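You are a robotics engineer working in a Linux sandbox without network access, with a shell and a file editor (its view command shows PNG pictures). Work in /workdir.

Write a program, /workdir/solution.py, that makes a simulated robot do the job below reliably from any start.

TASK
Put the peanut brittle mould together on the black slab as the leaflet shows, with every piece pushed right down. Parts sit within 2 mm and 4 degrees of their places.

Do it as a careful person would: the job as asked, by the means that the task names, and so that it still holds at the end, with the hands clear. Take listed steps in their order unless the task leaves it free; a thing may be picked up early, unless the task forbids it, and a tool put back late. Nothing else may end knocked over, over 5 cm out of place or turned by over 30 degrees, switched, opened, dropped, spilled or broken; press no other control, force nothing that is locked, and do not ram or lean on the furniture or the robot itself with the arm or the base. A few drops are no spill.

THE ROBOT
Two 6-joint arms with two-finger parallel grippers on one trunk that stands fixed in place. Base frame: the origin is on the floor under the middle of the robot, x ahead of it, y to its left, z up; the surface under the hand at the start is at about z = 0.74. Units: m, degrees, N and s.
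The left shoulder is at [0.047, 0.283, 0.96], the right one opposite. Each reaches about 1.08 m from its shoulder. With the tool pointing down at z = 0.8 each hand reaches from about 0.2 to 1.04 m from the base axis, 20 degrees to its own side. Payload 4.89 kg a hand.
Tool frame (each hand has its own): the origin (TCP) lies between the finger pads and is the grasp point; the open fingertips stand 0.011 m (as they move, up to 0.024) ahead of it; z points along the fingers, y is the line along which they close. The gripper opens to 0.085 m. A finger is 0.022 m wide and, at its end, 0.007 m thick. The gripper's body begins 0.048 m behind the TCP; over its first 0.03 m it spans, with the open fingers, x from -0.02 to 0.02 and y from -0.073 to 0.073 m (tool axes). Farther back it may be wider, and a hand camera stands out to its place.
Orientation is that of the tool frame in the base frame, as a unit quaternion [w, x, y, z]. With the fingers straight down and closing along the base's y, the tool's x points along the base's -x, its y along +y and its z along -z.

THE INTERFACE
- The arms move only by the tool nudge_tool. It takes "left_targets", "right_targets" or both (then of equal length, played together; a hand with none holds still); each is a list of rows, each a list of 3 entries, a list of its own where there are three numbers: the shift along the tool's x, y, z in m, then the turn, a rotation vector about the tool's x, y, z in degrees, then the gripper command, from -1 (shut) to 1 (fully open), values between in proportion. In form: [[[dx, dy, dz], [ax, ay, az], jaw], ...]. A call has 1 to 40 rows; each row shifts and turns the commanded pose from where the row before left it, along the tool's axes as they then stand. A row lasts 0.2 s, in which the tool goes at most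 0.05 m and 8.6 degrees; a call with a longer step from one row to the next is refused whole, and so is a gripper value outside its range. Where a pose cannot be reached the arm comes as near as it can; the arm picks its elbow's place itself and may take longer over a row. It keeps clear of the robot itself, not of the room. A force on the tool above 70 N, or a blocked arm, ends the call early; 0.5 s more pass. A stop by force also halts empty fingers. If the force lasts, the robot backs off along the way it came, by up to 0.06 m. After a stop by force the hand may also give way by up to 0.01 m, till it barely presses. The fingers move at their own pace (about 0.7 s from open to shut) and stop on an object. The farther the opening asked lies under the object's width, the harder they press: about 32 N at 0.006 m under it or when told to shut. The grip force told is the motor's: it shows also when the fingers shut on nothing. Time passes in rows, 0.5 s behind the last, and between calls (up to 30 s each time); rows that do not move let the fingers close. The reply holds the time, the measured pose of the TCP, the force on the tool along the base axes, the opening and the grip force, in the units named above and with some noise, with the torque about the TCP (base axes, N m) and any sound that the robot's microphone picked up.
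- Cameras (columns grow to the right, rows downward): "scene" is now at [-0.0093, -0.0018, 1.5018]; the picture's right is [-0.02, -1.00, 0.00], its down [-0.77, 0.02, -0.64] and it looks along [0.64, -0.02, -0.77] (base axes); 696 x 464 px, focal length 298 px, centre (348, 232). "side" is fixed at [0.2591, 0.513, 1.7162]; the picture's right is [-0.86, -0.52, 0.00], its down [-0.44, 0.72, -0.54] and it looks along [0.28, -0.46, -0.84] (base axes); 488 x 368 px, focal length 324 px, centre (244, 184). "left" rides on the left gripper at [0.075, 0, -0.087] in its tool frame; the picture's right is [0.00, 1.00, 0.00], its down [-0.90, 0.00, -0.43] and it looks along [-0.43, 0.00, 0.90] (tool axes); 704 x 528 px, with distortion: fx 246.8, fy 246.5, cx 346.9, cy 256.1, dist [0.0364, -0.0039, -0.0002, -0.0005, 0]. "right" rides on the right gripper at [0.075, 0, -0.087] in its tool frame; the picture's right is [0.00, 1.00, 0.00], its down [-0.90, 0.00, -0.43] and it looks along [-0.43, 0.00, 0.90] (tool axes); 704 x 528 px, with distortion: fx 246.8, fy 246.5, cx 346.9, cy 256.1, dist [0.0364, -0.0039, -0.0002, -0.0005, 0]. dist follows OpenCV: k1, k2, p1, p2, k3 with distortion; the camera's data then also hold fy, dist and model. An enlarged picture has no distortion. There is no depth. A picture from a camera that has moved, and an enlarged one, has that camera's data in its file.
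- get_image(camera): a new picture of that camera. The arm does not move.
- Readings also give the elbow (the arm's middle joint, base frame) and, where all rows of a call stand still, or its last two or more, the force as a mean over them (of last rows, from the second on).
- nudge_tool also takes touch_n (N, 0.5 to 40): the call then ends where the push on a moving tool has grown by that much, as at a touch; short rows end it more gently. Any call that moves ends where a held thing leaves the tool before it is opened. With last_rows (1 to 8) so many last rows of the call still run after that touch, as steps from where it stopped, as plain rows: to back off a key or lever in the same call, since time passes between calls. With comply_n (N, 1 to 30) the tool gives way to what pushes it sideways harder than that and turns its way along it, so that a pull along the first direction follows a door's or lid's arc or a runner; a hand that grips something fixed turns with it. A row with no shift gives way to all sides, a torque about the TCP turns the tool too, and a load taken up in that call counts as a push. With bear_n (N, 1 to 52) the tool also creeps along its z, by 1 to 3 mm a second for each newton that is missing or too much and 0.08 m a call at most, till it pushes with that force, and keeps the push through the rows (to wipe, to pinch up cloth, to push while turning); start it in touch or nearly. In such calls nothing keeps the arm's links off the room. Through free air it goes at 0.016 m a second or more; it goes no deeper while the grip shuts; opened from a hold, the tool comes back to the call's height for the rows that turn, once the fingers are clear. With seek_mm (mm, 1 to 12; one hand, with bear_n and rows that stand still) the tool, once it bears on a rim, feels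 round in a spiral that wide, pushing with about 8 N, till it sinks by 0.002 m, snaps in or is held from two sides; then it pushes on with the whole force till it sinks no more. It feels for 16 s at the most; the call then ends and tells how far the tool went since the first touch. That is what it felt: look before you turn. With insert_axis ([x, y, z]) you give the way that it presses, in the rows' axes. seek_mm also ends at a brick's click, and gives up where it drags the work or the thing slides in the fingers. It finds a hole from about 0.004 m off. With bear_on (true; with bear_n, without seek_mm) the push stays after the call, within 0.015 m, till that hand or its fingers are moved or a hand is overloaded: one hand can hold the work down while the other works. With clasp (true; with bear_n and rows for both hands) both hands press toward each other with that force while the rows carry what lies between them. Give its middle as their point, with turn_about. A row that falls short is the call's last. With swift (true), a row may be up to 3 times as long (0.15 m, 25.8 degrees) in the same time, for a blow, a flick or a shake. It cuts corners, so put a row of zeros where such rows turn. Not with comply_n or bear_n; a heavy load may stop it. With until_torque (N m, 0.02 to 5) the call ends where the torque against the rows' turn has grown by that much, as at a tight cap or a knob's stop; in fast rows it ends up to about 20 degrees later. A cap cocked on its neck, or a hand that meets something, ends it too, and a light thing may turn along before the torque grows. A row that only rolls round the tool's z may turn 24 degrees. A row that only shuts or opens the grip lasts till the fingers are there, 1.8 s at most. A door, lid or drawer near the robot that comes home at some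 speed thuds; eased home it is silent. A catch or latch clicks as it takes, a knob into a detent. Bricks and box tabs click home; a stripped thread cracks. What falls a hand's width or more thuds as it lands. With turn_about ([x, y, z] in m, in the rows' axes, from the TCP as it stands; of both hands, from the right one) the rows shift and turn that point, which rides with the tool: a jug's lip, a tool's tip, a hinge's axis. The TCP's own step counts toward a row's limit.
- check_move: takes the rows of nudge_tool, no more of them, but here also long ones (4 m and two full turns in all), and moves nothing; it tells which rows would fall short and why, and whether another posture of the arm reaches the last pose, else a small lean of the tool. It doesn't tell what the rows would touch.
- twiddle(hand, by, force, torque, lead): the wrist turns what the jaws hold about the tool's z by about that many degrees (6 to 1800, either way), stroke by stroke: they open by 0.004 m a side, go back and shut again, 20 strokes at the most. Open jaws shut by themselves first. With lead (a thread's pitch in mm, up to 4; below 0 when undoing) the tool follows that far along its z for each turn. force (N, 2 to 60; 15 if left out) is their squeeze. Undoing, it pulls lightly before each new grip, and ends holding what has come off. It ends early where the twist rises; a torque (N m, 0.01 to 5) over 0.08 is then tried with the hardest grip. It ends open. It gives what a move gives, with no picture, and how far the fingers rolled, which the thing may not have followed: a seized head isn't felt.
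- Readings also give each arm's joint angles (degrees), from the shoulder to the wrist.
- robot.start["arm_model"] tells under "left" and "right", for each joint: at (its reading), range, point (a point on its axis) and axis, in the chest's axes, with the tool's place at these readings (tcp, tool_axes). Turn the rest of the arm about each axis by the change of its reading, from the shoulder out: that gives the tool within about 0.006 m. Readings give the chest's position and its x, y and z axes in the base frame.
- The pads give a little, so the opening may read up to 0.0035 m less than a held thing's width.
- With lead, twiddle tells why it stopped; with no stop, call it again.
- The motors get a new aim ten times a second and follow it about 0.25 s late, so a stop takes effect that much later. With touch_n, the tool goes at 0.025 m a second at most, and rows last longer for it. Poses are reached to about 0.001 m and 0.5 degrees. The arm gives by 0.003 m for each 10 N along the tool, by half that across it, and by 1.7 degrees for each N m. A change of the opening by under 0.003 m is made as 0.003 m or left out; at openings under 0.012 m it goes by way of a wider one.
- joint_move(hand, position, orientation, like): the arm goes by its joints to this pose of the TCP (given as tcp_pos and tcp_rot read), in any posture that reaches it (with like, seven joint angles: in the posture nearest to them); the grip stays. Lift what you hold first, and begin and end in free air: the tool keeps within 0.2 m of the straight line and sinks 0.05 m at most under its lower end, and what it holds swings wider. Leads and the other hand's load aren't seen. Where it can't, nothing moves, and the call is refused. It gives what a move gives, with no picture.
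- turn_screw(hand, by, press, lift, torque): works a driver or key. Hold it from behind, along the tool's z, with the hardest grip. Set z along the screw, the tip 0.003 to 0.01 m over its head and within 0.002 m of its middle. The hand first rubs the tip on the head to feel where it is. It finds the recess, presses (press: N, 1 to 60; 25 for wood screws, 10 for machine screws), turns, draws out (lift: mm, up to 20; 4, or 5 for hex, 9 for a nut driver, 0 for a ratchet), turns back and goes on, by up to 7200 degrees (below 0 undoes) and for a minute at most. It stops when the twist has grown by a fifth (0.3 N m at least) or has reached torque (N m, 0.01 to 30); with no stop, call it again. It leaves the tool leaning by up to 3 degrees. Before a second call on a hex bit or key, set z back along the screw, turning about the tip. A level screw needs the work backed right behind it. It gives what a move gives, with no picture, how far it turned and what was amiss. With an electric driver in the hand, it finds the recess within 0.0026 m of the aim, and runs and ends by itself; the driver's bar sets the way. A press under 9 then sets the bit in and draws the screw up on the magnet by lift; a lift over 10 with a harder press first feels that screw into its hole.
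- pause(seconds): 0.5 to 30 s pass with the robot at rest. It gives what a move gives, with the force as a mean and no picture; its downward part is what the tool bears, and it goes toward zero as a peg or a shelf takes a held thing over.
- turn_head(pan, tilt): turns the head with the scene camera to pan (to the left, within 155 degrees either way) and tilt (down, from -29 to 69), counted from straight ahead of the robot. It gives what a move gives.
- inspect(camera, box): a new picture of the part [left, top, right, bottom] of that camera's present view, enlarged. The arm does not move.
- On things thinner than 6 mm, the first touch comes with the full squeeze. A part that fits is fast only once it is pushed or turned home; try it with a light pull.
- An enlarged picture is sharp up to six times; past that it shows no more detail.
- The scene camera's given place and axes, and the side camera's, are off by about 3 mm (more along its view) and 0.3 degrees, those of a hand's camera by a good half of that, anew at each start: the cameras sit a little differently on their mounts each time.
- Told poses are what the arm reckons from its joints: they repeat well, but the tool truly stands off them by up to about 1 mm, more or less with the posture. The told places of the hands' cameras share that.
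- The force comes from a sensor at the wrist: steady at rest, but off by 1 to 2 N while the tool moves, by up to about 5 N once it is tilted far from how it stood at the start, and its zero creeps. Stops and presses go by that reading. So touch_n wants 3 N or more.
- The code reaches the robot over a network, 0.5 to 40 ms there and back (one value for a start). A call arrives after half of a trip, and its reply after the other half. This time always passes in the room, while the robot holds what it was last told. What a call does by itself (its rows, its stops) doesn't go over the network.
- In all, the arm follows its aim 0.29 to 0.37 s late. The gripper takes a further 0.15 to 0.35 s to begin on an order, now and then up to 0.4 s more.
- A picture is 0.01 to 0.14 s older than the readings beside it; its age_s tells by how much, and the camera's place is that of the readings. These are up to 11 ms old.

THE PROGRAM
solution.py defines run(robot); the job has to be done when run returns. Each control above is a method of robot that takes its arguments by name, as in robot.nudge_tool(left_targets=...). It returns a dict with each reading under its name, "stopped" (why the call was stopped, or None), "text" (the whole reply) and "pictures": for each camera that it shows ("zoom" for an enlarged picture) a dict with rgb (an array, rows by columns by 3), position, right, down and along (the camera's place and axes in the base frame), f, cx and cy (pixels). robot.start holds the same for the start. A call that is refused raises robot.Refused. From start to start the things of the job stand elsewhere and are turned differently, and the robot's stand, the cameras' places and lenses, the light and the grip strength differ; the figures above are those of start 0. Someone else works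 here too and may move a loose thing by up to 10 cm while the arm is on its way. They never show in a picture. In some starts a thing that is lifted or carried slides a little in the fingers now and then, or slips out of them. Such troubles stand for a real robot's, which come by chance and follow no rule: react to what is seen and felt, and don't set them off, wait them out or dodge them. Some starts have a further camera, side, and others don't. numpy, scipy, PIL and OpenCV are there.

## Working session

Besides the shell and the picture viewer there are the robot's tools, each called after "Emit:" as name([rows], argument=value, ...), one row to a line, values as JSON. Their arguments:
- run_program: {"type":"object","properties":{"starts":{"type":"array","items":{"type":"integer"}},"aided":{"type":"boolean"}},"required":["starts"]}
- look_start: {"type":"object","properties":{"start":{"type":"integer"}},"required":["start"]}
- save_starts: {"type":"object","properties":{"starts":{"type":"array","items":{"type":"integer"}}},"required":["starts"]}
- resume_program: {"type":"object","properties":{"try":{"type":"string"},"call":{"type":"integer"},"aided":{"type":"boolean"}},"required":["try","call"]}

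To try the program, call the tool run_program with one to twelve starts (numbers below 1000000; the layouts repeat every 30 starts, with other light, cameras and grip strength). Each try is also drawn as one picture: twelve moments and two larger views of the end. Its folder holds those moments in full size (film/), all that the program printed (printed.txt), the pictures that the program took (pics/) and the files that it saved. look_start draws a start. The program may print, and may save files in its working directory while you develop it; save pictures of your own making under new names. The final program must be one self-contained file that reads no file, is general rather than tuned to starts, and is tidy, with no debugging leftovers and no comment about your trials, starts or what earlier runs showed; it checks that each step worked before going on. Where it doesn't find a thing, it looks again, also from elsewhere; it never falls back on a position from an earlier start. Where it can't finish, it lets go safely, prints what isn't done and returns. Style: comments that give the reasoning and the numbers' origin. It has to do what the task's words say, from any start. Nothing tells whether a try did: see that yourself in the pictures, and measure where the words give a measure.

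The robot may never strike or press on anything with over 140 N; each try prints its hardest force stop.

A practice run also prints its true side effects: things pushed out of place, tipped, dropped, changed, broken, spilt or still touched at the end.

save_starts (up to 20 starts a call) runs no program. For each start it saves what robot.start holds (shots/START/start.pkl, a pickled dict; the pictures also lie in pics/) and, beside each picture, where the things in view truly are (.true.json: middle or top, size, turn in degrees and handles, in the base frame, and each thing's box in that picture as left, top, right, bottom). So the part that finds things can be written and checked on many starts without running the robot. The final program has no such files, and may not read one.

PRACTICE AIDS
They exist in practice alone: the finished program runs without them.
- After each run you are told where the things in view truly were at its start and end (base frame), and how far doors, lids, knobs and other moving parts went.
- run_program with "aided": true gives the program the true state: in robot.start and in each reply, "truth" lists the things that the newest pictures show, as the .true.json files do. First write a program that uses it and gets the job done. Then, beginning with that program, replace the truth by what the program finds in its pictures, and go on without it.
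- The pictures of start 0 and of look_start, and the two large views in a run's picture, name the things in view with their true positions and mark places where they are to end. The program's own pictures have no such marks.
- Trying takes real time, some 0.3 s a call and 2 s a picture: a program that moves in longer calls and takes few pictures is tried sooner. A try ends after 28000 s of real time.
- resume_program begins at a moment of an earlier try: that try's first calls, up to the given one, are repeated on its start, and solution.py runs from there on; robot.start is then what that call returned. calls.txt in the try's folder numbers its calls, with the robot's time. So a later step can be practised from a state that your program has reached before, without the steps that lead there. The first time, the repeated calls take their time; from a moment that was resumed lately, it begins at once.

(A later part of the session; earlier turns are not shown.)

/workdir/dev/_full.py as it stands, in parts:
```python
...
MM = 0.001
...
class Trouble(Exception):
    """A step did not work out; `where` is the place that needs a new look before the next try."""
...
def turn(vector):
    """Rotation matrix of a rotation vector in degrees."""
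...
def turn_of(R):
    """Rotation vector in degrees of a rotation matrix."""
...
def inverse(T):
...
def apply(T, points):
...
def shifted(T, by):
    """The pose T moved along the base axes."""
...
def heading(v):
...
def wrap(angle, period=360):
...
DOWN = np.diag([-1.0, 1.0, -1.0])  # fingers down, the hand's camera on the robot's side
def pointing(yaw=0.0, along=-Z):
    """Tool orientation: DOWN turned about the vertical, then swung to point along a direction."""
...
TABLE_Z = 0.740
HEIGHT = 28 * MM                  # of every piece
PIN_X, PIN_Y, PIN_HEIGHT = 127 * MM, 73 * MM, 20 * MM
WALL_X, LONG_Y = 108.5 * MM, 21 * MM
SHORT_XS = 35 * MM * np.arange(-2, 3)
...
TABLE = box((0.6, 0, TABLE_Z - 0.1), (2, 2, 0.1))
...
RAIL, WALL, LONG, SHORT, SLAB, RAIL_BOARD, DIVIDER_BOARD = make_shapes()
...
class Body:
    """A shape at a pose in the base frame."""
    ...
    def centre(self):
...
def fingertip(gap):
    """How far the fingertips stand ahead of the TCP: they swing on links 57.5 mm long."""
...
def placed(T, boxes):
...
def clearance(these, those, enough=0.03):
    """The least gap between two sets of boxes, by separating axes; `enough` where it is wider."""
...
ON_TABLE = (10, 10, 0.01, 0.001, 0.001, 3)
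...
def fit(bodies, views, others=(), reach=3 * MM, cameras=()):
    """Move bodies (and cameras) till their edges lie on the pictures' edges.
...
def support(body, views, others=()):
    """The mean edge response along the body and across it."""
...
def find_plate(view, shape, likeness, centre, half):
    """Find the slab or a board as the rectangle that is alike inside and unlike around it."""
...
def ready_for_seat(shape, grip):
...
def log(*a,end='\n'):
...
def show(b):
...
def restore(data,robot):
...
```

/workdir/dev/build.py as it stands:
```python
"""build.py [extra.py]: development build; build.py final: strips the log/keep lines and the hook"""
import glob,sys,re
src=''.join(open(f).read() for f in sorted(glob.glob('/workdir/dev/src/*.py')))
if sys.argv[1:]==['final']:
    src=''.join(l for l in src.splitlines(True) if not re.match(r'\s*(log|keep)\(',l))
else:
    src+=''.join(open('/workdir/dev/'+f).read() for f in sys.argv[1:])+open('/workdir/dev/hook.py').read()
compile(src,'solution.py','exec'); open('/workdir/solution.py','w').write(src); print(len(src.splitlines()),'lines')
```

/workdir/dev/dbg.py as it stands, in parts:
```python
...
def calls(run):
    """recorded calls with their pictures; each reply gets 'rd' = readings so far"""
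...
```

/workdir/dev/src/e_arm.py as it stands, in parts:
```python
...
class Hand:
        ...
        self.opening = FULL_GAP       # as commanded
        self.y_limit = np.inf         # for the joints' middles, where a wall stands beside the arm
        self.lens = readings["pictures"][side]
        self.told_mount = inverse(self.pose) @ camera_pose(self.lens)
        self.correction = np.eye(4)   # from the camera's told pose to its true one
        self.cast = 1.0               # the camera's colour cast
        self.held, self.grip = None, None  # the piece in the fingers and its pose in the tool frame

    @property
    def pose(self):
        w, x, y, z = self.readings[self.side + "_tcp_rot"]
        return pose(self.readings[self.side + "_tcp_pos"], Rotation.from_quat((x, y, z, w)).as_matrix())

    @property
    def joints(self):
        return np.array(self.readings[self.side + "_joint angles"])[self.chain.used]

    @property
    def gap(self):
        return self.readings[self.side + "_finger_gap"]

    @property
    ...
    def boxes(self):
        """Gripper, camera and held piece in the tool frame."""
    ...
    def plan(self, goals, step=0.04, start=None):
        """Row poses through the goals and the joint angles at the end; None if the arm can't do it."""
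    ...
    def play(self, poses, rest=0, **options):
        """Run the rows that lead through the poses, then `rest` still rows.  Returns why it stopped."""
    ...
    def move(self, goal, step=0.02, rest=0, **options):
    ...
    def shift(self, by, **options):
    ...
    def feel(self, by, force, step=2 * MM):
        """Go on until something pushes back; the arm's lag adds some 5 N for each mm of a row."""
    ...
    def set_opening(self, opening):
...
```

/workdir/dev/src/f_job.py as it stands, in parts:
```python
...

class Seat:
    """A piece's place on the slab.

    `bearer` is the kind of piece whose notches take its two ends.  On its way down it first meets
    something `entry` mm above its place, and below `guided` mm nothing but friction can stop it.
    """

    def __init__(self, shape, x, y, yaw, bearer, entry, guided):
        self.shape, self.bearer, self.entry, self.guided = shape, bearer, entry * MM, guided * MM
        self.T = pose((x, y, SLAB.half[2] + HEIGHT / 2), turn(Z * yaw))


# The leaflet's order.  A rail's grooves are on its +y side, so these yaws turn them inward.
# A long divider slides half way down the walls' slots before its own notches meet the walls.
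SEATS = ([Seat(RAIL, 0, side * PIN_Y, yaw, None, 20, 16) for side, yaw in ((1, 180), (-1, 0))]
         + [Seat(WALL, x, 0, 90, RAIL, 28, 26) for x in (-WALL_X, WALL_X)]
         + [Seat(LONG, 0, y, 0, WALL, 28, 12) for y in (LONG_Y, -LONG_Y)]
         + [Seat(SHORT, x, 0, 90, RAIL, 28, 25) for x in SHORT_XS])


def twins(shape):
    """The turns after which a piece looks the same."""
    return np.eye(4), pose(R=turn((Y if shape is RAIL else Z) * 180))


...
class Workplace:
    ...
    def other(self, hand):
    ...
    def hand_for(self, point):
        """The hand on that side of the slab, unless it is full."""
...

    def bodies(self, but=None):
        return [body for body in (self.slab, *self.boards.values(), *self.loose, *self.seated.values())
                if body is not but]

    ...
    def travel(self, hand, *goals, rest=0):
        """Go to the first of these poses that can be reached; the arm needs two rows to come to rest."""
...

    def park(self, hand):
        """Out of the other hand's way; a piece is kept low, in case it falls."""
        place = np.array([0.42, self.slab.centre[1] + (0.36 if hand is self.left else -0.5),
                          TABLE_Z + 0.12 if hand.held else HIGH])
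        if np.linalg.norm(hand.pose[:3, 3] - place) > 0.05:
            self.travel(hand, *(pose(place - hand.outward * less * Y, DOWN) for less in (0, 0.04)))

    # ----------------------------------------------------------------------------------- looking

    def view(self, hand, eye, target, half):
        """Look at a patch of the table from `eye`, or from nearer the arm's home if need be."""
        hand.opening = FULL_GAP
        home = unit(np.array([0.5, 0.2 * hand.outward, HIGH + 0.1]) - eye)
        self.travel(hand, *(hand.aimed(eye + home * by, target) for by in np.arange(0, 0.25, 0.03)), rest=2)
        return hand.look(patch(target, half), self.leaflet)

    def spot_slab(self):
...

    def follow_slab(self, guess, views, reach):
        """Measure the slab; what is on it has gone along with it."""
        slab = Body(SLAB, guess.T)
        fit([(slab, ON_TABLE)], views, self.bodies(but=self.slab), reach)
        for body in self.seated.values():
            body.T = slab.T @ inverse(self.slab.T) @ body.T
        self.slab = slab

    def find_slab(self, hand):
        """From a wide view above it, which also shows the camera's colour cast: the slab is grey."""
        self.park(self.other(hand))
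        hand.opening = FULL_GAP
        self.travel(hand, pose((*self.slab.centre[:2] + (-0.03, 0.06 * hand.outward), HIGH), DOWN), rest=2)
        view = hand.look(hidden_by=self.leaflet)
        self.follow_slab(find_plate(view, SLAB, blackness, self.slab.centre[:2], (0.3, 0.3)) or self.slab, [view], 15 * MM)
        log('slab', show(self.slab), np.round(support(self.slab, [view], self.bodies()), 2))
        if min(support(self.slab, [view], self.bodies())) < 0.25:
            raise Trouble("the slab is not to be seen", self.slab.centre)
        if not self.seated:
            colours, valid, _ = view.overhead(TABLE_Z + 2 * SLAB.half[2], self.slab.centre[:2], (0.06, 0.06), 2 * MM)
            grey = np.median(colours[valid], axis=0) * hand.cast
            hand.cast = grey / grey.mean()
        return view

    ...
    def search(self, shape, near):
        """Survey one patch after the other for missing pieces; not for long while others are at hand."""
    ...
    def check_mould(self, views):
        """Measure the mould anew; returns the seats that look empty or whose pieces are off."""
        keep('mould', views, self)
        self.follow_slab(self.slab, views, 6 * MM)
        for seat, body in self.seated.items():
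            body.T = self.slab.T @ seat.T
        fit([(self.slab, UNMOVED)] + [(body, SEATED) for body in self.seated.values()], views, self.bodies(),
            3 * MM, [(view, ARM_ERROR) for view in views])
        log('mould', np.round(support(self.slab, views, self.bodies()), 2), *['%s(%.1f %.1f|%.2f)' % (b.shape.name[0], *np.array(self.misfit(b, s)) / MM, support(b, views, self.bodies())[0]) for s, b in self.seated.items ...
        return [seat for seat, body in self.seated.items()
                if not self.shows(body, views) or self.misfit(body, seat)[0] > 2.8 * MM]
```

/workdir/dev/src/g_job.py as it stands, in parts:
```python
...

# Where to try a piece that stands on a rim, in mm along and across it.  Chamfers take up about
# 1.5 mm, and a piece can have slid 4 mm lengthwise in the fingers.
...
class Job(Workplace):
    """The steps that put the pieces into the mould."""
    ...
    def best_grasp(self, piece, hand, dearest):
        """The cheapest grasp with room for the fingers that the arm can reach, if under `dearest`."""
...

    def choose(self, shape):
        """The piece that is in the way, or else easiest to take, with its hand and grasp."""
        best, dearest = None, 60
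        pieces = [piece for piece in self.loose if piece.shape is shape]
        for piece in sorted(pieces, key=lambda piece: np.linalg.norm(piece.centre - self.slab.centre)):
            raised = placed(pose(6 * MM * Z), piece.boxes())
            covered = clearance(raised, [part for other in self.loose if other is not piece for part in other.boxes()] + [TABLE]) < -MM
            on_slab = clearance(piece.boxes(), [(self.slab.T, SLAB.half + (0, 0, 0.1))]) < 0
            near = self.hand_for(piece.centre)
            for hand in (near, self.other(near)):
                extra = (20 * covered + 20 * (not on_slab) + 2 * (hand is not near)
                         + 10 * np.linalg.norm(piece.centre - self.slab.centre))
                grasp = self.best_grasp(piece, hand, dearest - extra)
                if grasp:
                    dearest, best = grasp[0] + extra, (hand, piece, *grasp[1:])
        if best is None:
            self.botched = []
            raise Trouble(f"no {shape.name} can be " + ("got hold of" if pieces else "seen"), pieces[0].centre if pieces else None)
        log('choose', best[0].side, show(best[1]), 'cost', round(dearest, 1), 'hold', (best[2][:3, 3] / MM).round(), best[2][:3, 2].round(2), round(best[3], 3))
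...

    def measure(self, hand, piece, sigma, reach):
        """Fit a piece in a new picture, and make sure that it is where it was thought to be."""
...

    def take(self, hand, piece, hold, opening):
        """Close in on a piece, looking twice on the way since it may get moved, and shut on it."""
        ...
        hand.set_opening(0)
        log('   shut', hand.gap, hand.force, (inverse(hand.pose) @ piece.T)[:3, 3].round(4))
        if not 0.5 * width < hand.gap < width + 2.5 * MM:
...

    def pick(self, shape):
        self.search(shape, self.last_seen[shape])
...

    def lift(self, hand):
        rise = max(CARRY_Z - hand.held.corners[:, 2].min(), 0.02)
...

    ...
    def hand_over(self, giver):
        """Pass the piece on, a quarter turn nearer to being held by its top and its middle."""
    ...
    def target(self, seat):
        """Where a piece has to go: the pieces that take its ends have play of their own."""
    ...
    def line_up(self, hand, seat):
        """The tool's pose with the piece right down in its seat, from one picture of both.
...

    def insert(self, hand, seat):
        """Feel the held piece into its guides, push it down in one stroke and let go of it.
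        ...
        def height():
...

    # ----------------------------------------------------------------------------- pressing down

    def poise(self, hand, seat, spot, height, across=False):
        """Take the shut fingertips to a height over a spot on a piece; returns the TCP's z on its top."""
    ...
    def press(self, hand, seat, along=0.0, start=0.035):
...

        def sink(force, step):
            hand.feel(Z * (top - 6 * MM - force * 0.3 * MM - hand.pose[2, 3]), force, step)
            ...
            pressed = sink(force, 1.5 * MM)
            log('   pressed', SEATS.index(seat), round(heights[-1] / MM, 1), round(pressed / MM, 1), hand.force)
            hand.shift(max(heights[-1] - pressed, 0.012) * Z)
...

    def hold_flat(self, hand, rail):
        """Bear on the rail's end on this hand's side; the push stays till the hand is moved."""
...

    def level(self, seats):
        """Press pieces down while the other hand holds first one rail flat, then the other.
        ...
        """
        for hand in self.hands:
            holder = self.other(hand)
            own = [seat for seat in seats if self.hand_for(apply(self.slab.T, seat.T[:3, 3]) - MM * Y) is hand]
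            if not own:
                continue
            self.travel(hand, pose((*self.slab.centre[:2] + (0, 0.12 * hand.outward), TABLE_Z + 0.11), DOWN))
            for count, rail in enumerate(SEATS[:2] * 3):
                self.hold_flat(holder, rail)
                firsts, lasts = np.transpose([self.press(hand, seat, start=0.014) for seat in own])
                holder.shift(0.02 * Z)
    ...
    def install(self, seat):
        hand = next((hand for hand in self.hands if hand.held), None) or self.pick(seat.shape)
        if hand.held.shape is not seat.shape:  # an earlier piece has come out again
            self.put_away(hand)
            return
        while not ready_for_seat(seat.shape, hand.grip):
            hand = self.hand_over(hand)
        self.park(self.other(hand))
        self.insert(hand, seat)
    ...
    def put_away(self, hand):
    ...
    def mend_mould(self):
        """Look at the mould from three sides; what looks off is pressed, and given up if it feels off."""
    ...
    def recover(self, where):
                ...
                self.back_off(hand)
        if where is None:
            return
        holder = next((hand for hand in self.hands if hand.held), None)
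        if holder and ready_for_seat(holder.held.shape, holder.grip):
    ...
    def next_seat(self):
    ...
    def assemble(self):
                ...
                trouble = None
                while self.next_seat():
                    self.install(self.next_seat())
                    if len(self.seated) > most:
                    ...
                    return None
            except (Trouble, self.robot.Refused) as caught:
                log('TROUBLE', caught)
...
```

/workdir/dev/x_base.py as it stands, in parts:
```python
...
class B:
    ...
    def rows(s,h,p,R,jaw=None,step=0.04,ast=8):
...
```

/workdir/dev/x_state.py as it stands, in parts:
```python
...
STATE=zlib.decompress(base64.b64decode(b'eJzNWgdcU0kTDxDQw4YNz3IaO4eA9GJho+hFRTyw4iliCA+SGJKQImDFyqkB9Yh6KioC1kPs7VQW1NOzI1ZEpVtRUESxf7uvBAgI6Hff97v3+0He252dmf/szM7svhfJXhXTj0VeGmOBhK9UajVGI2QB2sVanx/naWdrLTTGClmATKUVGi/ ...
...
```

```bash
cd /workdir; python3 - <<'E'
import re
def sub(path,old,new,n=1):
    s=open(path).read(); assert s.count(old)>=1,(path,old); open(path,'w').write(s.replace(old,new) if n==0 else s.replace(old,new,n))
def between(path,a,b,new):
    s=open(path).read(); i=s.index(a); j=s.index(b,i); open(path,'w').write(s[:i]+new+s[j:])
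A,F,G='dev/src/e_arm.py','dev/src/f_job.py','dev/src/g_job.py'
between(A,'''    @property
    def force(self):''','''    @property
    def mount''','''    @property
    def load(self):
        """Force and torque in the tool frame, after a call that ended in still rows."""
        return np.array([self.readings[self.side + key] for key in ("_mean force", "_torque")]) @ self.pose[:3, :3]

''')
sub(G,"hand.gap, hand.force, (inverse","hand.gap, (inverse")
between(F,'class Seat:','def twins','''class Seat:
    """A piece's place on the slab.

    `bearer` is the kind of piece whose notches take its two ends.  Each of the `gates` is a height
    over the seat where it has to pass something, and an offset (along, across) that misses it; in mm.
    """

    def __init__(self, shape, x, y, yaw, bearer, *gates):
        self.shape, self.bearer, self.gates = shape, bearer, np.array(gates) * MM
        self.T = pose((x, y, SLAB.half[2] + HEIGHT / 2), turn(Z * yaw))


# The leaflet's order.  A rail's grooves are on its +y side, so these yaws turn them inward.
# A long divider first takes the walls into its own notches, and half way down enters theirs.
SEATS = ([Seat(RAIL, 0, side * PIN_Y, yaw, None, (20, 7, 0)) for side, yaw in ((1, 180), (-1, 0))]
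         + [Seat(WALL, x, 0, 90, RAIL, (28, 0, 6)) for x in (-WALL_X, WALL_X)]
         + [Seat(LONG, 0, y, 0, WALL, (28, 6, 0), (14, 0, 7)) for y in (LONG_Y, -LONG_Y)]
         + [Seat(SHORT, x, 0, 90, RAIL, (28, 0, 6)) for x in SHORT_XS])


''')
between(F,'    def follow_slab','    def find_slab','''    def follow_slab(self, guesses, views, reach):
        """Measure the slab from the guess that suits the views best; what is on it has gone along."""
        def measured(guess):
            slab = Body(SLAB, guess)
            mould = [Body(body.shape, guess @ inverse(self.slab.T) @ body.T) for body in self.seated.values()]
            fit([(slab, ON_TABLE)], views, [*self.boards.values(), *self.loose, *mould], reach)
            for body in mould:
                body.T = slab.T @ inverse(guess) @ body.T
            return sum(sum(support(body, views, mould)) for body in [slab, *mould]), slab, mould

        _, self.slab, mould = max(map(measured, guesses), key=lambda result: result[0])
        for body, moved in zip(self.seated.values(), mould):
            body.T = moved.T

''')
sub(F,'''        self.follow_slab(find_plate(view, SLAB, blackness, self.slab.centre[:2], (0.3, 0.3)) or self.slab, [view], 15 * MM)
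''','''        found = find_plate(view, SLAB, blackness, self.slab.centre[:2], (0.3, 0.3)) or self.slab
        # An end wall cuts 40 mm off the black patch, so its middle may be off by that much.
        self.follow_slab([self.slab.T] + [found.T @ pose(by * X) for by in (0, -0.02, 0.02, -0.04, 0.04)], [view], 15 * MM)
''')
sub(F,"self.follow_slab(self.slab, views, 6 * MM)","self.follow_slab([self.slab.T], views, 6 * MM)")
sub(F,'''    # ----------------------------------------------------------------------------------- looking
''','''    def reaches(self, hand, seat):
        """Whether the hand gets to a seat, with room to spare for lining up."""
        place = apply(self.slab.T, seat.T[:3, 3]) + (0.02, -0.045 * hand.outward, 0.08)
        return bool(hand.plan([pose(place, DOWN)], 0.08))

    # ----------------------------------------------------------------------------------- looking
''')
between(G,'# Where to try a piece','FLUSH =','''# A sway across a piece, in rows, as parts of its width; and the steps in mm along a piece that
# stands on a rim with both ends.  These reach 4 mm either way, as far as it may have slid in the fingers.
SWAY = (0, 0.5, 1, 1, 0.5, 0, -0.5, -1, -1, -0.5, 0)
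SEARCH = (0, 2, -2, -2, -2, 2, 2, 2, 2, 0)
GIVE = 0.2 * MM   # sideways, of the arm and the fingers, for each N
''')
between(G,'    def choose(self, shape):','    def measure(','''    def stuck_in(self, piece):
        """The seat of a piece in whose notch a loose piece stands, if any."""
        return next((seat for seat, body in self.seated.items()
                     if clearance(piece.boxes(), [(body.T, body.shape.half)]) < -2 * MM), None)

    def choose(self, seat):
        """The piece that is in the way, or else easiest to bring to the seat, with hand and grasp."""
        best, dearest, shape = None, 80, seat.shape
        pieces = [piece for piece in self.loose if piece.shape is shape]
        for piece in sorted(pieces, key=lambda piece: np.linalg.norm(piece.centre - self.slab.centre)):
            raised = placed(pose(6 * MM * Z), piece.boxes())
            covered = clearance(raised, [part for other in self.loose if other is not piece for part in other.boxes()] + [TABLE]) < -MM
            on_slab = clearance(piece.boxes(), [(self.slab.T, SLAB.half + (0, 0, 0.1))]) < 0
            stuck = self.stuck_in(piece)  # then the hand on that neighbour's side has to hold it down
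            near = self.hand_for(piece.centre - (self.slab.T[:3, :3] @ stuck.T[:3, 3] if stuck else 0))
            for hand in (near,) if stuck else (near, self.other(near)):
                extra = (20 * covered + 30 * (not on_slab) + 2 * (hand is not near)
                         + 10 * np.linalg.norm(piece.centre - self.slab.centre))
                grasp = self.best_grasp(piece, hand, dearest - extra)
                if grasp:
                    last = hand if ready_for_seat(shape, inverse(grasp[1])) else self.other(hand)
                    cost = grasp[0] + extra + 12 * (not self.reaches(last, seat))
                    if cost < dearest:
                        dearest, best = cost, (hand, piece, *grasp[1:])
        if best is None:
            self.botched = []
            raise Trouble(f"no {shape.name} can be " + ("got hold of" if pieces else "seen"), pieces[0].centre if pieces else None)
        log('choose', best[0].side, show(best[1]), 'cost', round(dearest, 1), 'hold', (best[2][:3, 3] / MM).round(), best[2][:3, 2].round(2), round(best[3], 3))
        return best

''')
between(G,'    def pick(self, shape):','    def lift(','''    def pick(self, seat):
        self.search(seat.shape, self.last_seen[seat.shape])
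        hand, piece, hold, opening = self.choose(seat)
        self.park(self.other(hand))
        self.botched.append(piece.T @ hold)
        try:
            self.take(hand, piece, hold, opening)
        finally:  # it is in the hand now, or has to be looked for anew
            self.loose.remove(piece)
        stuck = self.stuck_in(piece)
        if stuck:  # the fits are snug enough to lift the whole mould
            self.hold_flat(self.other(hand), stuck)
        self.lift(hand)
        if stuck:
            self.other(hand).shift(0.03 * Z)
        self.botched.pop()
        return hand

''')
between(G,'    def insert(self, hand, seat):','    # ----------------------------------------------------------------------------- pressing down','''    def enter(self, hand, rim):
        """From the pose `rim`, where the piece would stand on its guides, work it 2.5 mm into them.

        Its height would not tell that it is in, since it turns in the fingers if one end is
        blocked; only the load does.  A blocked piece is swayed sideways under that light load, and
        moved toward the end that is in.  The fits grip from 3 mm on, so it can still be lifted out.
        """
        for _ in range(2):  # the second move makes up for the arm's friction
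            hand.move(shifted(rim, 2 * MM * Z), step=4 * MM, rest=3)
        unloaded = hand.load
        hand.shift(Z * (rim[2, 3] - 2.5 * MM - hand.pose[2, 3]), rest=4)
        for count, along in enumerate(SEARCH):
            force, torque = hand.load - unloaded
            # How much more the camera's end bears than the other one, in N.
            lever = hand.grip[:3, 3] + HEIGHT / 2 * Z
            uneven = (torque - np.cross(lever, force))[1] / hand.held.shape.half[0]
            log('   enter', ((inverse(rim) @ hand.pose)[:3, 3] / MM).round(1), force.round(1), round(uneven, 1))
            aside = GIVE * force * (1, 1, 0)
            if abs(uneven) - force[2] < 2.3:
                return aside
            if abs(uneven) > -0.5 * force[2]:
                along = -2 * np.sign(uneven)
            width = 3 if count else 2
            hand.play([hand.pose @ pose(aside + np.array([along, width * part, 0]) * MM) for part in SWAY], rest=4)
        raise Trouble(f"the {hand.held.shape.name} does not go in", self.slab.centre)

    def insert(self, hand, seat):
        """Feel the held piece into its guides, push it down in one stroke and let go of it."""
        piece, down = hand.held, self.line_up(hand, seat)
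        # First it is stood beside its guides.  That squares it in the fingers and tells its height.
        first = seat.gates[0, 0]
        hand.move(down @ pose((*seat.gates[:, 1:].sum(0), -first - 8 * MM)), step=4 * MM, touch_n=6)
        if not hand.feel(-0.017 * Z, 9, MM):
            raise Trouble(f"the {piece.shape.name} finds nothing to stand on", self.slab.centre)
        log('   landed', ((inverse(down) @ hand.pose)[:3, 3] / MM).round(1), turn_of((inverse(down) @ hand.pose)[:3, :3]).round(2))
        down[2, 3] = hand.pose[2, 3] - first
        hand.shift(2 * MM * Z)
        for index, (height, *_) in enumerate(seat.gates):
            beside = np.array([*seat.gates[index + 1:, 1:].sum(0), -height])
            if index:
                hand.shift(Z * (down[2, 3] + height + 2 * MM - hand.pose[2, 3]), step=3 * MM)
            aside = self.enter(hand, pose((down @ pose(beside))[:3, 3], hand.pose[:3, :3]))
            down = down @ pose(((inverse(down) @ hand.pose)[0, 3] + aside[0]) * X)
        # Pushed slowly, it sticks at each end in turn and levers the rails over on their pins.
        # The 4 mm beyond the seat make some 13 N in the arm's give; at 18 N it would slide in the fingers.
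        stroke = Z * (down[2, 3] - 4 * MM - hand.pose[2, 3])
        hand.play([shifted(hand.pose @ pose(aside), stroke * part) for part in (0.5, 1)], rest=1)
        log('   pushed to', ((inverse(down) @ hand.pose)[:3, 3] / MM).round(1), hand.readings[hand.side + '_wrist_force'])
        piece.T, hand.held = self.target(seat), None
        self.seated[seat] = piece
        hand.set_opening(hand.gap + 0.013)
        hand.shift(0.045 * Z)

''')
between(G,'    def poise(self','        def sink(','''    def poise(self, hand, seat, along, height):
        """Take the shut fingertips over a piece, square across it; returns the TCP's z on its top."""
        place = self.slab.T @ seat.T
        tip = apply(place, (along, 0, HEIGHT / 2 + fingertip(0)))
        yaw = wrap(heading(place[:3, 1]) + 45 * hand.outward, 180) - 45 * hand.outward  # camera not inward
        hand.opening = 0
        self.travel(hand, *(pose(tip + height * Z, pointing(yaw + more)) for more in (0, 180)), rest=3)
        if hand.gap > 1.5 * MM:
            hand.set_opening(0)
        return tip[2]

    def press(self, hand, seat, along=0.0, start=0.035):
        """Touch a piece lightly, then press it, till that no longer moves it.

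        Returns how far it stands above its place at the first and at the last light touch.
        """
        top = self.poise(hand, seat, along, start)

''')
sub(G,"round(pressed / MM, 1), hand.force)","round(pressed / MM, 1))")
between(G,'    def hold_flat(self','    def level(','''    def hold_flat(self, hand, seat):
        """Bear on a wall's middle or on the near end of a rail; the push stays till the hand is moved."""
        place = (self.slab.T @ seat.T)[:3, :3]
        self.poise(hand, seat, 0.12 * hand.outward * np.sign(place[1, 0]) * (seat.shape is RAIL), 0.012)
        # Straight down, but for 3 N outward, against the way that a rail tips.
        wanted = hand.load[0] + place @ (0, 3, 0) @ hand.pose[:3, :3]
        hand.feel(-0.02 * Z, 5, MM)
        log('   hold', SEATS.index(seat), hand.side, end=' ') or setattr(self, 'before', hand.pose)
        aside = np.zeros(3)
        for _ in range(3):  # a push makes the arm bend sideways too
            hand.play([hand.pose @ pose(aside)], rest=3, bear_n=45, bear_on=True)
            aside = GIVE * (hand.load[0] - wanted) * (1, 1, 0)
            if np.linalg.norm(aside) < MM:
                break
        log('sank', round((self.before - hand.pose)[2, 3] / MM, 1), (hand.load[0] - wanted).round(1), _)

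''')
sub(G,'''        for hand in self.hands:
            holder = self.other(hand)
            own = [seat for seat in seats if self.hand_for(apply(self.slab.T, seat.T[:3, 3]) - MM * Y) is hand]
            if not own:
                continue
            self.travel(hand, pose((*self.slab.centre[:2] + (0, 0.12 * hand.outward), TABLE_Z + 0.11), DOWN))
            for count, rail in enumerate(SEATS[:2] * 3):
                self.hold_flat(holder, rail)
''','''        for hand in self.inmost_first():
            self.travel(hand, pose((*self.slab.centre[:2] + (-0.02, 0.14 * hand.outward), TABLE_Z + 0.11), DOWN))
        for hand in self.hands:
            holder = self.other(hand)
            own = [seat for seat in seats if self.hand_for(apply(self.slab.T, seat.T[:3, 3]) - MM * Y) is hand]
            if not own:
                continue
            for count, rail in enumerate(SEATS[:2] * 3):
                self.hold_flat(holder, rail)
''')
sub(F,'''    def bodies(self, but=None):''','''    def inmost_first(self):
        """The hands in the order in which they can go back to their own sides."""
        return sorted(self.hands, key=lambda hand: (hand.pose[1, 3] - self.slab.centre[1]) * hand.outward)

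    def bodies(self, but=None):''')
sub(G,'''self.pick(seat.shape)
        if hand.held.shape is not seat.shape:  # an earlier piece has come out again
            self.put_away(hand)
            return
        while not ready_for_seat(seat.shape, hand.grip):
            hand = self.hand_over(hand)
''','''self.pick(seat)
        while not ready_for_seat(hand.held.shape, hand.grip):
            hand = self.hand_over(hand)
        if hand.held.shape is not seat.shape or not self.reaches(hand, seat):
            self.put_away(hand)  # an earlier piece has come out again, or it is for the other hand
            return
''')
between(G,'''                while self.next_seat():
                    self.install''','''            except (Trouble''','''                if self.next_seat():
                    self.install(self.next_seat())
                if len(self.seated) > most:
                    tries, most = -1, len(self.seated)
                if not self.next_seat():
                    self.mend_mould()
                if not self.next_seat():
                    return None
''')
sub(G,'''        if where is None:
            return
        holder =''','''        for hand in self.inmost_first():
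            self.park(hand)
        if where is None:
            return
        holder =''')
E
cat > dev/x_enter.py <<'E'

def run(robot):
    job=restore(STATE,robot); job.readings.update(robot.start)
    for k,b in job.seated.items(): pass
    hand=next(h for h in job.hands if h.held); seat=job.next_seat(); piece=hand.held
    def truth():
        F=inverse(job.slab.T); ts=[t for t in job.readings['truth'] if t['name'].endswith(piece.shape.name)]
        t=min(ts,key=lambda t:np.linalg.norm(np.array(t['centre'])-hand.pose[:3,3]))
        o=[(t_['name'][0],t_['tilt']%180,round(t_['foot_top_z'][1]*1e3)-758) for t_ in job.readings['truth'] if t_ is not t and t_['name'].split()[-1] in('rail','wall') and np.abs(apply(F,t_['centre'])[:2]).max()<.12]
        log('      true',[round(z*1000)-758 for z in t['foot_top_z']],'t',t['tilt'],[x for x in o if x[2]>28])
    base=job.line_up(hand,seat)
    for ex,ey,ea in ERRS:
      try:
        log('ERR',ex,ey,ea); down=base@pose((ex*MM,ey*MM,0),turn(Z*ea)); first=seat.gates[0,0]
        hand.move(down @ pose((*seat.gates[:, 1:].sum(0), -first - 8 * MM)), step=4 * MM, touch_n=6)
        if not hand.feel(-0.017 * Z, 9, MM): raise Trouble('no landing')
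        log('   landed', ((inverse(down) @ hand.pose)[:3, 3] / MM).round(1), turn_of((inverse(down) @ hand.pose)[:3, :3]).round(2),end=''); truth()
        down[2, 3] = hand.pose[2, 3] - first
        hand.shift(2 * MM * Z)
        for index, (height, *_) in enumerate(seat.gates):
            beside = np.array([*seat.gates[index + 1:, 1:].sum(0), -height])
            if index: hand.shift(Z * (down[2, 3] + height + 2 * MM - hand.pose[2, 3]), step=3 * MM)
            aside = job.enter(hand, pose((down @ pose(beside))[:3, 3], hand.pose[:3, :3]))
            down = down @ pose(((inverse(down) @ hand.pose)[0, 3] + aside[0]) * X); truth()
      except Trouble as t: log('TROUBLE',t); truth()
      hand.shift(Z*(base[2,3]+first+8*MM-hand.pose[2,3]),step=4*MM); truth()
E
cat > dev/en.sh <<'E'
#!/bin/bash
cd /workdir; python3 dev/embed.py $1 $2; echo "ERRS=$3" >> dev/x_state.py; python3 dev/build.py x_state.py x_enter.py >/dev/null
E
chmod +x dev/en.sh; python3 dev/build.py; dev/en.sh 036_start2 76 '[(0,0,0),(1.5,0,0),(-4,0,0),(0,1.5,0),(0,-1,1),(3,1,-0.7)]'; python3 dev/t10.py 036_start2 right 74 78 2>&1 | cut -c1-150
```

```text
1811 lines
74 164.0 12 4 [ 572.  -388.2  771.6] F [-0.4  0.5 -0.7] T [0.08 0.05 0.01] 0.0257 0.0  []
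75 165.2 1 None [ 572.1 -388.2  771.5] F [-0.4  0.6 -0.6] T [0.08 0.06 0.02] 0.0099 31.3  []
76 167.7 9 None [ 571.1 -388.3  838.5] F [-0.1  0.5  0.8] T [ 0.08 -0.01  0.03] 0.0099 31.9  []
77 173.6 26 None [621.9 228.4 838.4] F [-0.6 -0.1  0.5] T [0.   0.06 0.02] 0.0099 32.3  []
78 inspect
```

Emit:
resume_program(try="036_start2", call=76, aided=true)

```text
start 2: the program ran to its end; ended at 233 s after 32 calls; force stops 0; side effects: mould end b is still touched; picture: runs/037_start2/film.png
truly, at the start (base frame, m): stone slab middle [0.609, 0.121, 0.759], turned -91.0 degrees; grooved rail middle [0.626, 0.526, 0.762], turned 165.0 degrees; grooved rail middle [0.632, 0.432, 0.764], turned -175.0 degrees; long divider middle [0.636, 0.384, 0.764], turned 5.0 degrees; long divider middle [0.639, 0.34, 0.764], turned 5.0 degrees; end wall middle [0.729, -0.353, 0.745], turned -129.0 degrees; end wall middle [0.572, -0.388, 0.754], turned 136.0 degrees; short divider middle [0.628, -0.075, 0.764], turned 2.0 degrees; short divider middle [0.629, -0.114, 0.764], turned 2.0 degrees; short divider middle [0.631, -0.153, 0.764], turned 2.0 degrees; short divider middle [0.633, -0.192, 0.764], turned 2.0 degrees; short divider middle [0.634, -0.231, 0.764], turned 2.0 degrees; divider board middle [0.633, -0.195, 0.75], turned -88.0 degrees; rail board middle [0.633, 0.414, 0.75], turned -85.0 degrees
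truly, at the end (base frame, m): stone slab middle [0.609, 0.121, 0.759], turned -91.0 degrees; grooved rail middle [0.536, 0.121, 0.772], turned 89.0 degrees; grooved rail middle [0.682, 0.12, 0.779], turned -91.0 degrees; long divider middle [0.636, 0.384, 0.764], turned 5.0 degrees; long divider middle [0.639, 0.34, 0.764], turned 5.0 degrees; end wall middle [0.729, -0.353, 0.745], turned -129.0 degrees; end wall middle [0.61, 0.228, 0.809], turned 179.0 degrees; short divider middle [0.628, -0.075, 0.764], turned 2.0 degrees; short divider middle [0.629, -0.114, 0.764], turned 2.0 degrees; short divider middle [0.631, -0.153, 0.764], turned 2.0 degrees; short divider middle [0.633, -0.192, 0.764], turned 2.0 degrees; short divider middle [0.634, -0.231, 0.764], turned 2.0 degrees; rail board middle [0.633, 0.414, 0.75], turned -85.0 degrees; leaflet middle [0.92, 0.13, 0.873], turned -90.0 degrees; divider board middle [0.633, -0.195, 0.75], turned -88.0 degrees
```

```bash
cd /workdir; cat runs/037*/log.txt
```

```text
[2]    line up: arm [-0.   -0.16  0.21] [-0.02 -0.08  0.06] met 0.74
[2]       in hand [-0.35 -0.26  0.65] [0.   0.01 0.02] [0.76 0.49]
[2] ERR 0 0 0
[4]    landed [ -0.3   6.2 -27. ] [ 0.2  -0.61 -0.18][4]       true [28, 56] t 0 []
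[8]    enter [ 0.2 -0.9  2.3] [ 0.3 -0.  -0.1] -0.1
[8]       true [25, 54] t 1 []
[9]       true [35, 65] t 1 [('g', 2, 40)]
[9] ERR 1.5 0 0
[12] TROUBLE no landing
[12]       true [22, 51] t 1 [('g', 2, 29)]
[13]       true [38, 66] t 1 [('g', 4, 46)]
[13] ERR -4 0 0
[16] TROUBLE no landing
[16]       true [22, 50] t 0 []
[17]       true [37, 65] t 0 [('g', 4, 45)]
[17] ERR 0 1.5 0
[20] TROUBLE no landing
[20]       true [23, 53] t 1 [('g', 0, 29)]
[21]       true [36, 66] t 1 [('g', 3, 44)]
[21] ERR 0 -1 1
[23]    landed [ -0.1   4.1 -25.3] [ 0.43 -0.05  0.65][23]       true [24, 56] t 2 [('g', 1, 31)]
[27]    enter [0.2 1.2 1.9] [ 0.2 -0.1 -1.4] -0.3
[27]       true [22, 54] t 2 [('g', 1, 29)]
[28]       true [34, 66] t 2 [('g', 3, 41)]
[28] ERR 3 1 -0.7
[31] TROUBLE no landing
[31]       true [24, 54] t 1 [('g', 1, 30)]
[32]       true [35, 66] t 1 [('g', 3, 43)]
[32] real 118 cpu 0 sim 233.3
```

```bash
cd /workdir
cat > dev/x_err.py <<'E'

# ---- test only: wrong line-ups, and the truth while entering
_lu=Job.line_up
_rng=np.random.default_rng(5)
def _wrong(s,hand,seat):
    down=_lu(s,hand,seat)
    if not hasattr(_wrong,'rng'): _wrong.rng=np.random.default_rng(int(s.slab.centre[0]*1e4))
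    ex,ey,ea=globals().get('ERR') or _wrong.rng.uniform(-1,1,3)*(4,1.3,0.6 if seat.shape.half[0]<0.1 else 0.35)
    log('   ERR %.1f %.1f %.2f'%(ex,ey,ea)); return down@pose((ex*MM,ey*MM,0),turn(Z*ea))
Job.line_up=_wrong
E
cat >> dev/hook.py <<'E'

# ---- true height of the held piece and of the neighbours that are off (aided runs)
def true_held(job,hand):
    T=job.robot.calls[-1][2].get('truth')
    if not T or not hand.held: return ''
    F=inverse(job.slab.T); t=min((t for t in T if t['name'].endswith(hand.held.shape.name)),key=lambda t:np.linalg.norm(np.array(t['centre'])-hand.pose[:3,3]),default=None)
    if t is None: return ''
    z=lambda t:[round(z*1000)-758 for z in t['foot_top_z']]
    return 'true %s %s'%(z(t),''.join('%s%d:%d '%(o['name'][0],o['tilt']%180,z(o)[1]) for o in T if o is not t and o['name'].split()[-1] in('rail','wall') and np.abs(apply(F,o['centre'])[:2]).max()<.12 and (z(o)[1]>29 or (o['name'][0]=='g' and 1<o['tilt']%180<179))))
E
python3 - <<'E'
s=open('/workdir/dev/src/g_job.py').read()
s=s.replace("force.round(1), round(uneven, 1))","force.round(1), round(uneven, 1), true_held(self, hand))")
s=s.replace("turn_of((inverse(down) @ hand.pose)[:3, :3]).round(2))\n        down[2, 3]","turn_of((inverse(down) @ hand.pose)[:3, :3]).round(2), true_held(self, hand))\n        down[2, 3]")
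s=s.replace("hand.readings[hand.side + '_wrist_force'])","hand.readings[hand.side + '_wrist_force'], true_held(self, hand))")
open('/workdir/dev/src/g_job.py','w').write(s)
E
cat > dev/x_one.py <<'E'

def run(robot):
    job=restore(STATE,robot); job.readings.update(robot.start)
    try:
        for _ in range(COUNT): job.install(job.next_seat())
    except Trouble as t: log('TROUBLE',t)
E
cat > dev/en.sh <<'E'
#!/bin/bash
# en.sh RUN CALL ERR [COUNT]
cd /workdir; python3 dev/embed.py $1 $2; echo "ERR=$3; COUNT=${4:-1}" >> dev/x_state.py; python3 dev/build.py x_state.py x_err.py x_one.py >/dev/null
E
dev/en.sh 036_start2 76 '(3.5,1.2,-0.6)'
```

```text
(no output)
```

Emit:
resume_program(try="036_start2", call=76, aided=true)

```text
start 2: the program ran to its end; ended at 283 s after 45 calls; force stops 0; side effects: none; picture: runs/038_start2/film.png
truly, at the start (base frame, m): stone slab middle [0.609, 0.121, 0.759], turned -91.0 degrees; grooved rail middle [0.626, 0.526, 0.762], turned 165.0 degrees; grooved rail middle [0.632, 0.432, 0.764], turned -175.0 degrees; long divider middle [0.636, 0.384, 0.764], turned 5.0 degrees; long divider middle [0.639, 0.34, 0.764], turned 5.0 degrees; end wall middle [0.729, -0.353, 0.745], turned -129.0 degrees; end wall middle [0.572, -0.388, 0.754], turned 136.0 degrees; short divider middle [0.628, -0.075, 0.764], turned 2.0 degrees; short divider middle [0.629, -0.114, 0.764], turned 2.0 degrees; short divider middle [0.631, -0.153, 0.764], turned 2.0 degrees; short divider middle [0.633, -0.192, 0.764], turned 2.0 degrees; short divider middle [0.634, -0.231, 0.764], turned 2.0 degrees; divider board middle [0.633, -0.195, 0.75], turned -88.0 degrees; rail board middle [0.633, 0.414, 0.75], turned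 -85.0 degrees
truly, at the end (base frame, m): stone slab middle [0.609, 0.121, 0.759], turned -91.0 degrees; grooved rail middle [0.536, 0.121, 0.772], turned 89.0 degrees; grooved rail middle [0.683, 0.12, 0.772], turned -91.0 degrees; long divider middle [0.636, 0.384, 0.764], turned 5.0 degrees; long divider middle [0.639, 0.34, 0.764], turned 5.0 degrees; end wall middle [0.729, -0.353, 0.745], turned -129.0 degrees; end wall middle [0.61, 0.229, 0.772], turned 180.0 degrees; short divider middle [0.628, -0.075, 0.764], turned 2.0 degrees; short divider middle [0.629, -0.114, 0.764], turned 2.0 degrees; short divider middle [0.631, -0.153, 0.764], turned 2.0 degrees; short divider middle [0.633, -0.192, 0.764], turned 2.0 degrees; short divider middle [0.634, -0.231, 0.764], turned 2.0 degrees; leaflet middle [0.92, 0.13, 0.873], turned -90.0 degrees; rail board middle [0.633, 0.414, 0.75], turned -85.0 degrees; divider board middle [0.633, -0.195, 0.75], turned -88.0 degrees
```

```bash
cd /workdir; cat runs/038*/log.txt
```

```text
[2]    line up: arm [ 0.01 -0.16  0.21] [-0.02 -0.08  0.06] met 0.73
[2]       in hand [-0.37 -0.26  0.66] [0.   0.01 0.02] [0.75 0.49]
[2]    ERR 3.5 1.2 -0.60
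[4]    landed [ -1.    6.6 -27. ] [ 0.09 -0.62 -0.16] true [28, 56] 
[8]    enter [-0.6  0.4  0.2] [ 0.4 -0.1 -5.1] -3.4 true [27, 56] 
[9]    enter [-0.3 -0.1  0.1] [-3.9  0.7 -4.7] -0.5 true [28, 56] 
[10]    enter [2.9 0.2 1.2] [-0.4 -1.4 -4. ] 3.8 true [26, 56] 
[11]    enter [ 0.5 -0.9  1.3] [ 1.3 -2.3 -4. ] 0.3 true [26, 56] 
[12]    enter [-1.  -1.1  2.6] [-0.7 -2.1 -0.6] 0.2 true [25, 55] 
[13]    pushed to [-1.  -1.2 -0.3] [0.2, -5.4, 8.3] true [0, 29] g4:29 
[18]    pressed 2 0.2 -0.1
[23]    hold 0 right [24] sank 0.3 [  0.1  -3.5 -27.1] 0
[27]    pressed 2 5.2 0.2
[30]    pressed 2 0.3 0.3
[34]    hold 1 right [37] sank 0.1 [  2.   -2.4 -44.7] 2
[40]    pressed 2 0.5 0.3
[45] mould [0.85 0.85] r(0.6 0.2|0.71) r(0.8 0.0|0.79) e(0.4 0.2|0.75)
[45]    TRUE [0.609, 0.121] r0(0 1 0 t0) r1(1 -0 0 t0) e2(0 -0 0 t0)
[45] real 240 cpu 1 sim 282.5
```

```bash
cd /workdir; python3 - <<'E'
s=open('dev/src/g_job.py').read()
s=s.replace("hand.play([hand.pose @ pose(aside)], rest=3, bear_n=45","hand.play([hand.pose @ pose(aside)], rest=5, bear_n=45")
open('dev/src/g_job.py','w').write(s)
s=open('dev/x_err.py').read()
s=s.replace("else 0.35)","else 0.35)*(_wrong.rng.random()<0.5)")
open('dev/x_err.py','w').write(s)
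E
cat > dev/sum.sh <<'E'
#!/bin/bash
# sum.sh NNN : troubles and the last truth of each start of a run
cd /workdir; for d in runs/$1*; do echo "== $d $(grep -h real $d/log.txt | cut -d' ' -f2-) enters: $(awk '/landed/{if(n)printf "%d ",n;n=0}/ enter /{n++}END{print n}' $d/log.txt)"; grep -E "TROUB|Trace|Error" $d/log.txt | cut -c1-130 | head -${2:-12}; grep TRUE $d/log.txt | tail -1 | cut -d' ' -f5-; done
E
chmod +x dev/sum.sh; python3 dev/build.py x_err.py
```

```text
1830 lines
```

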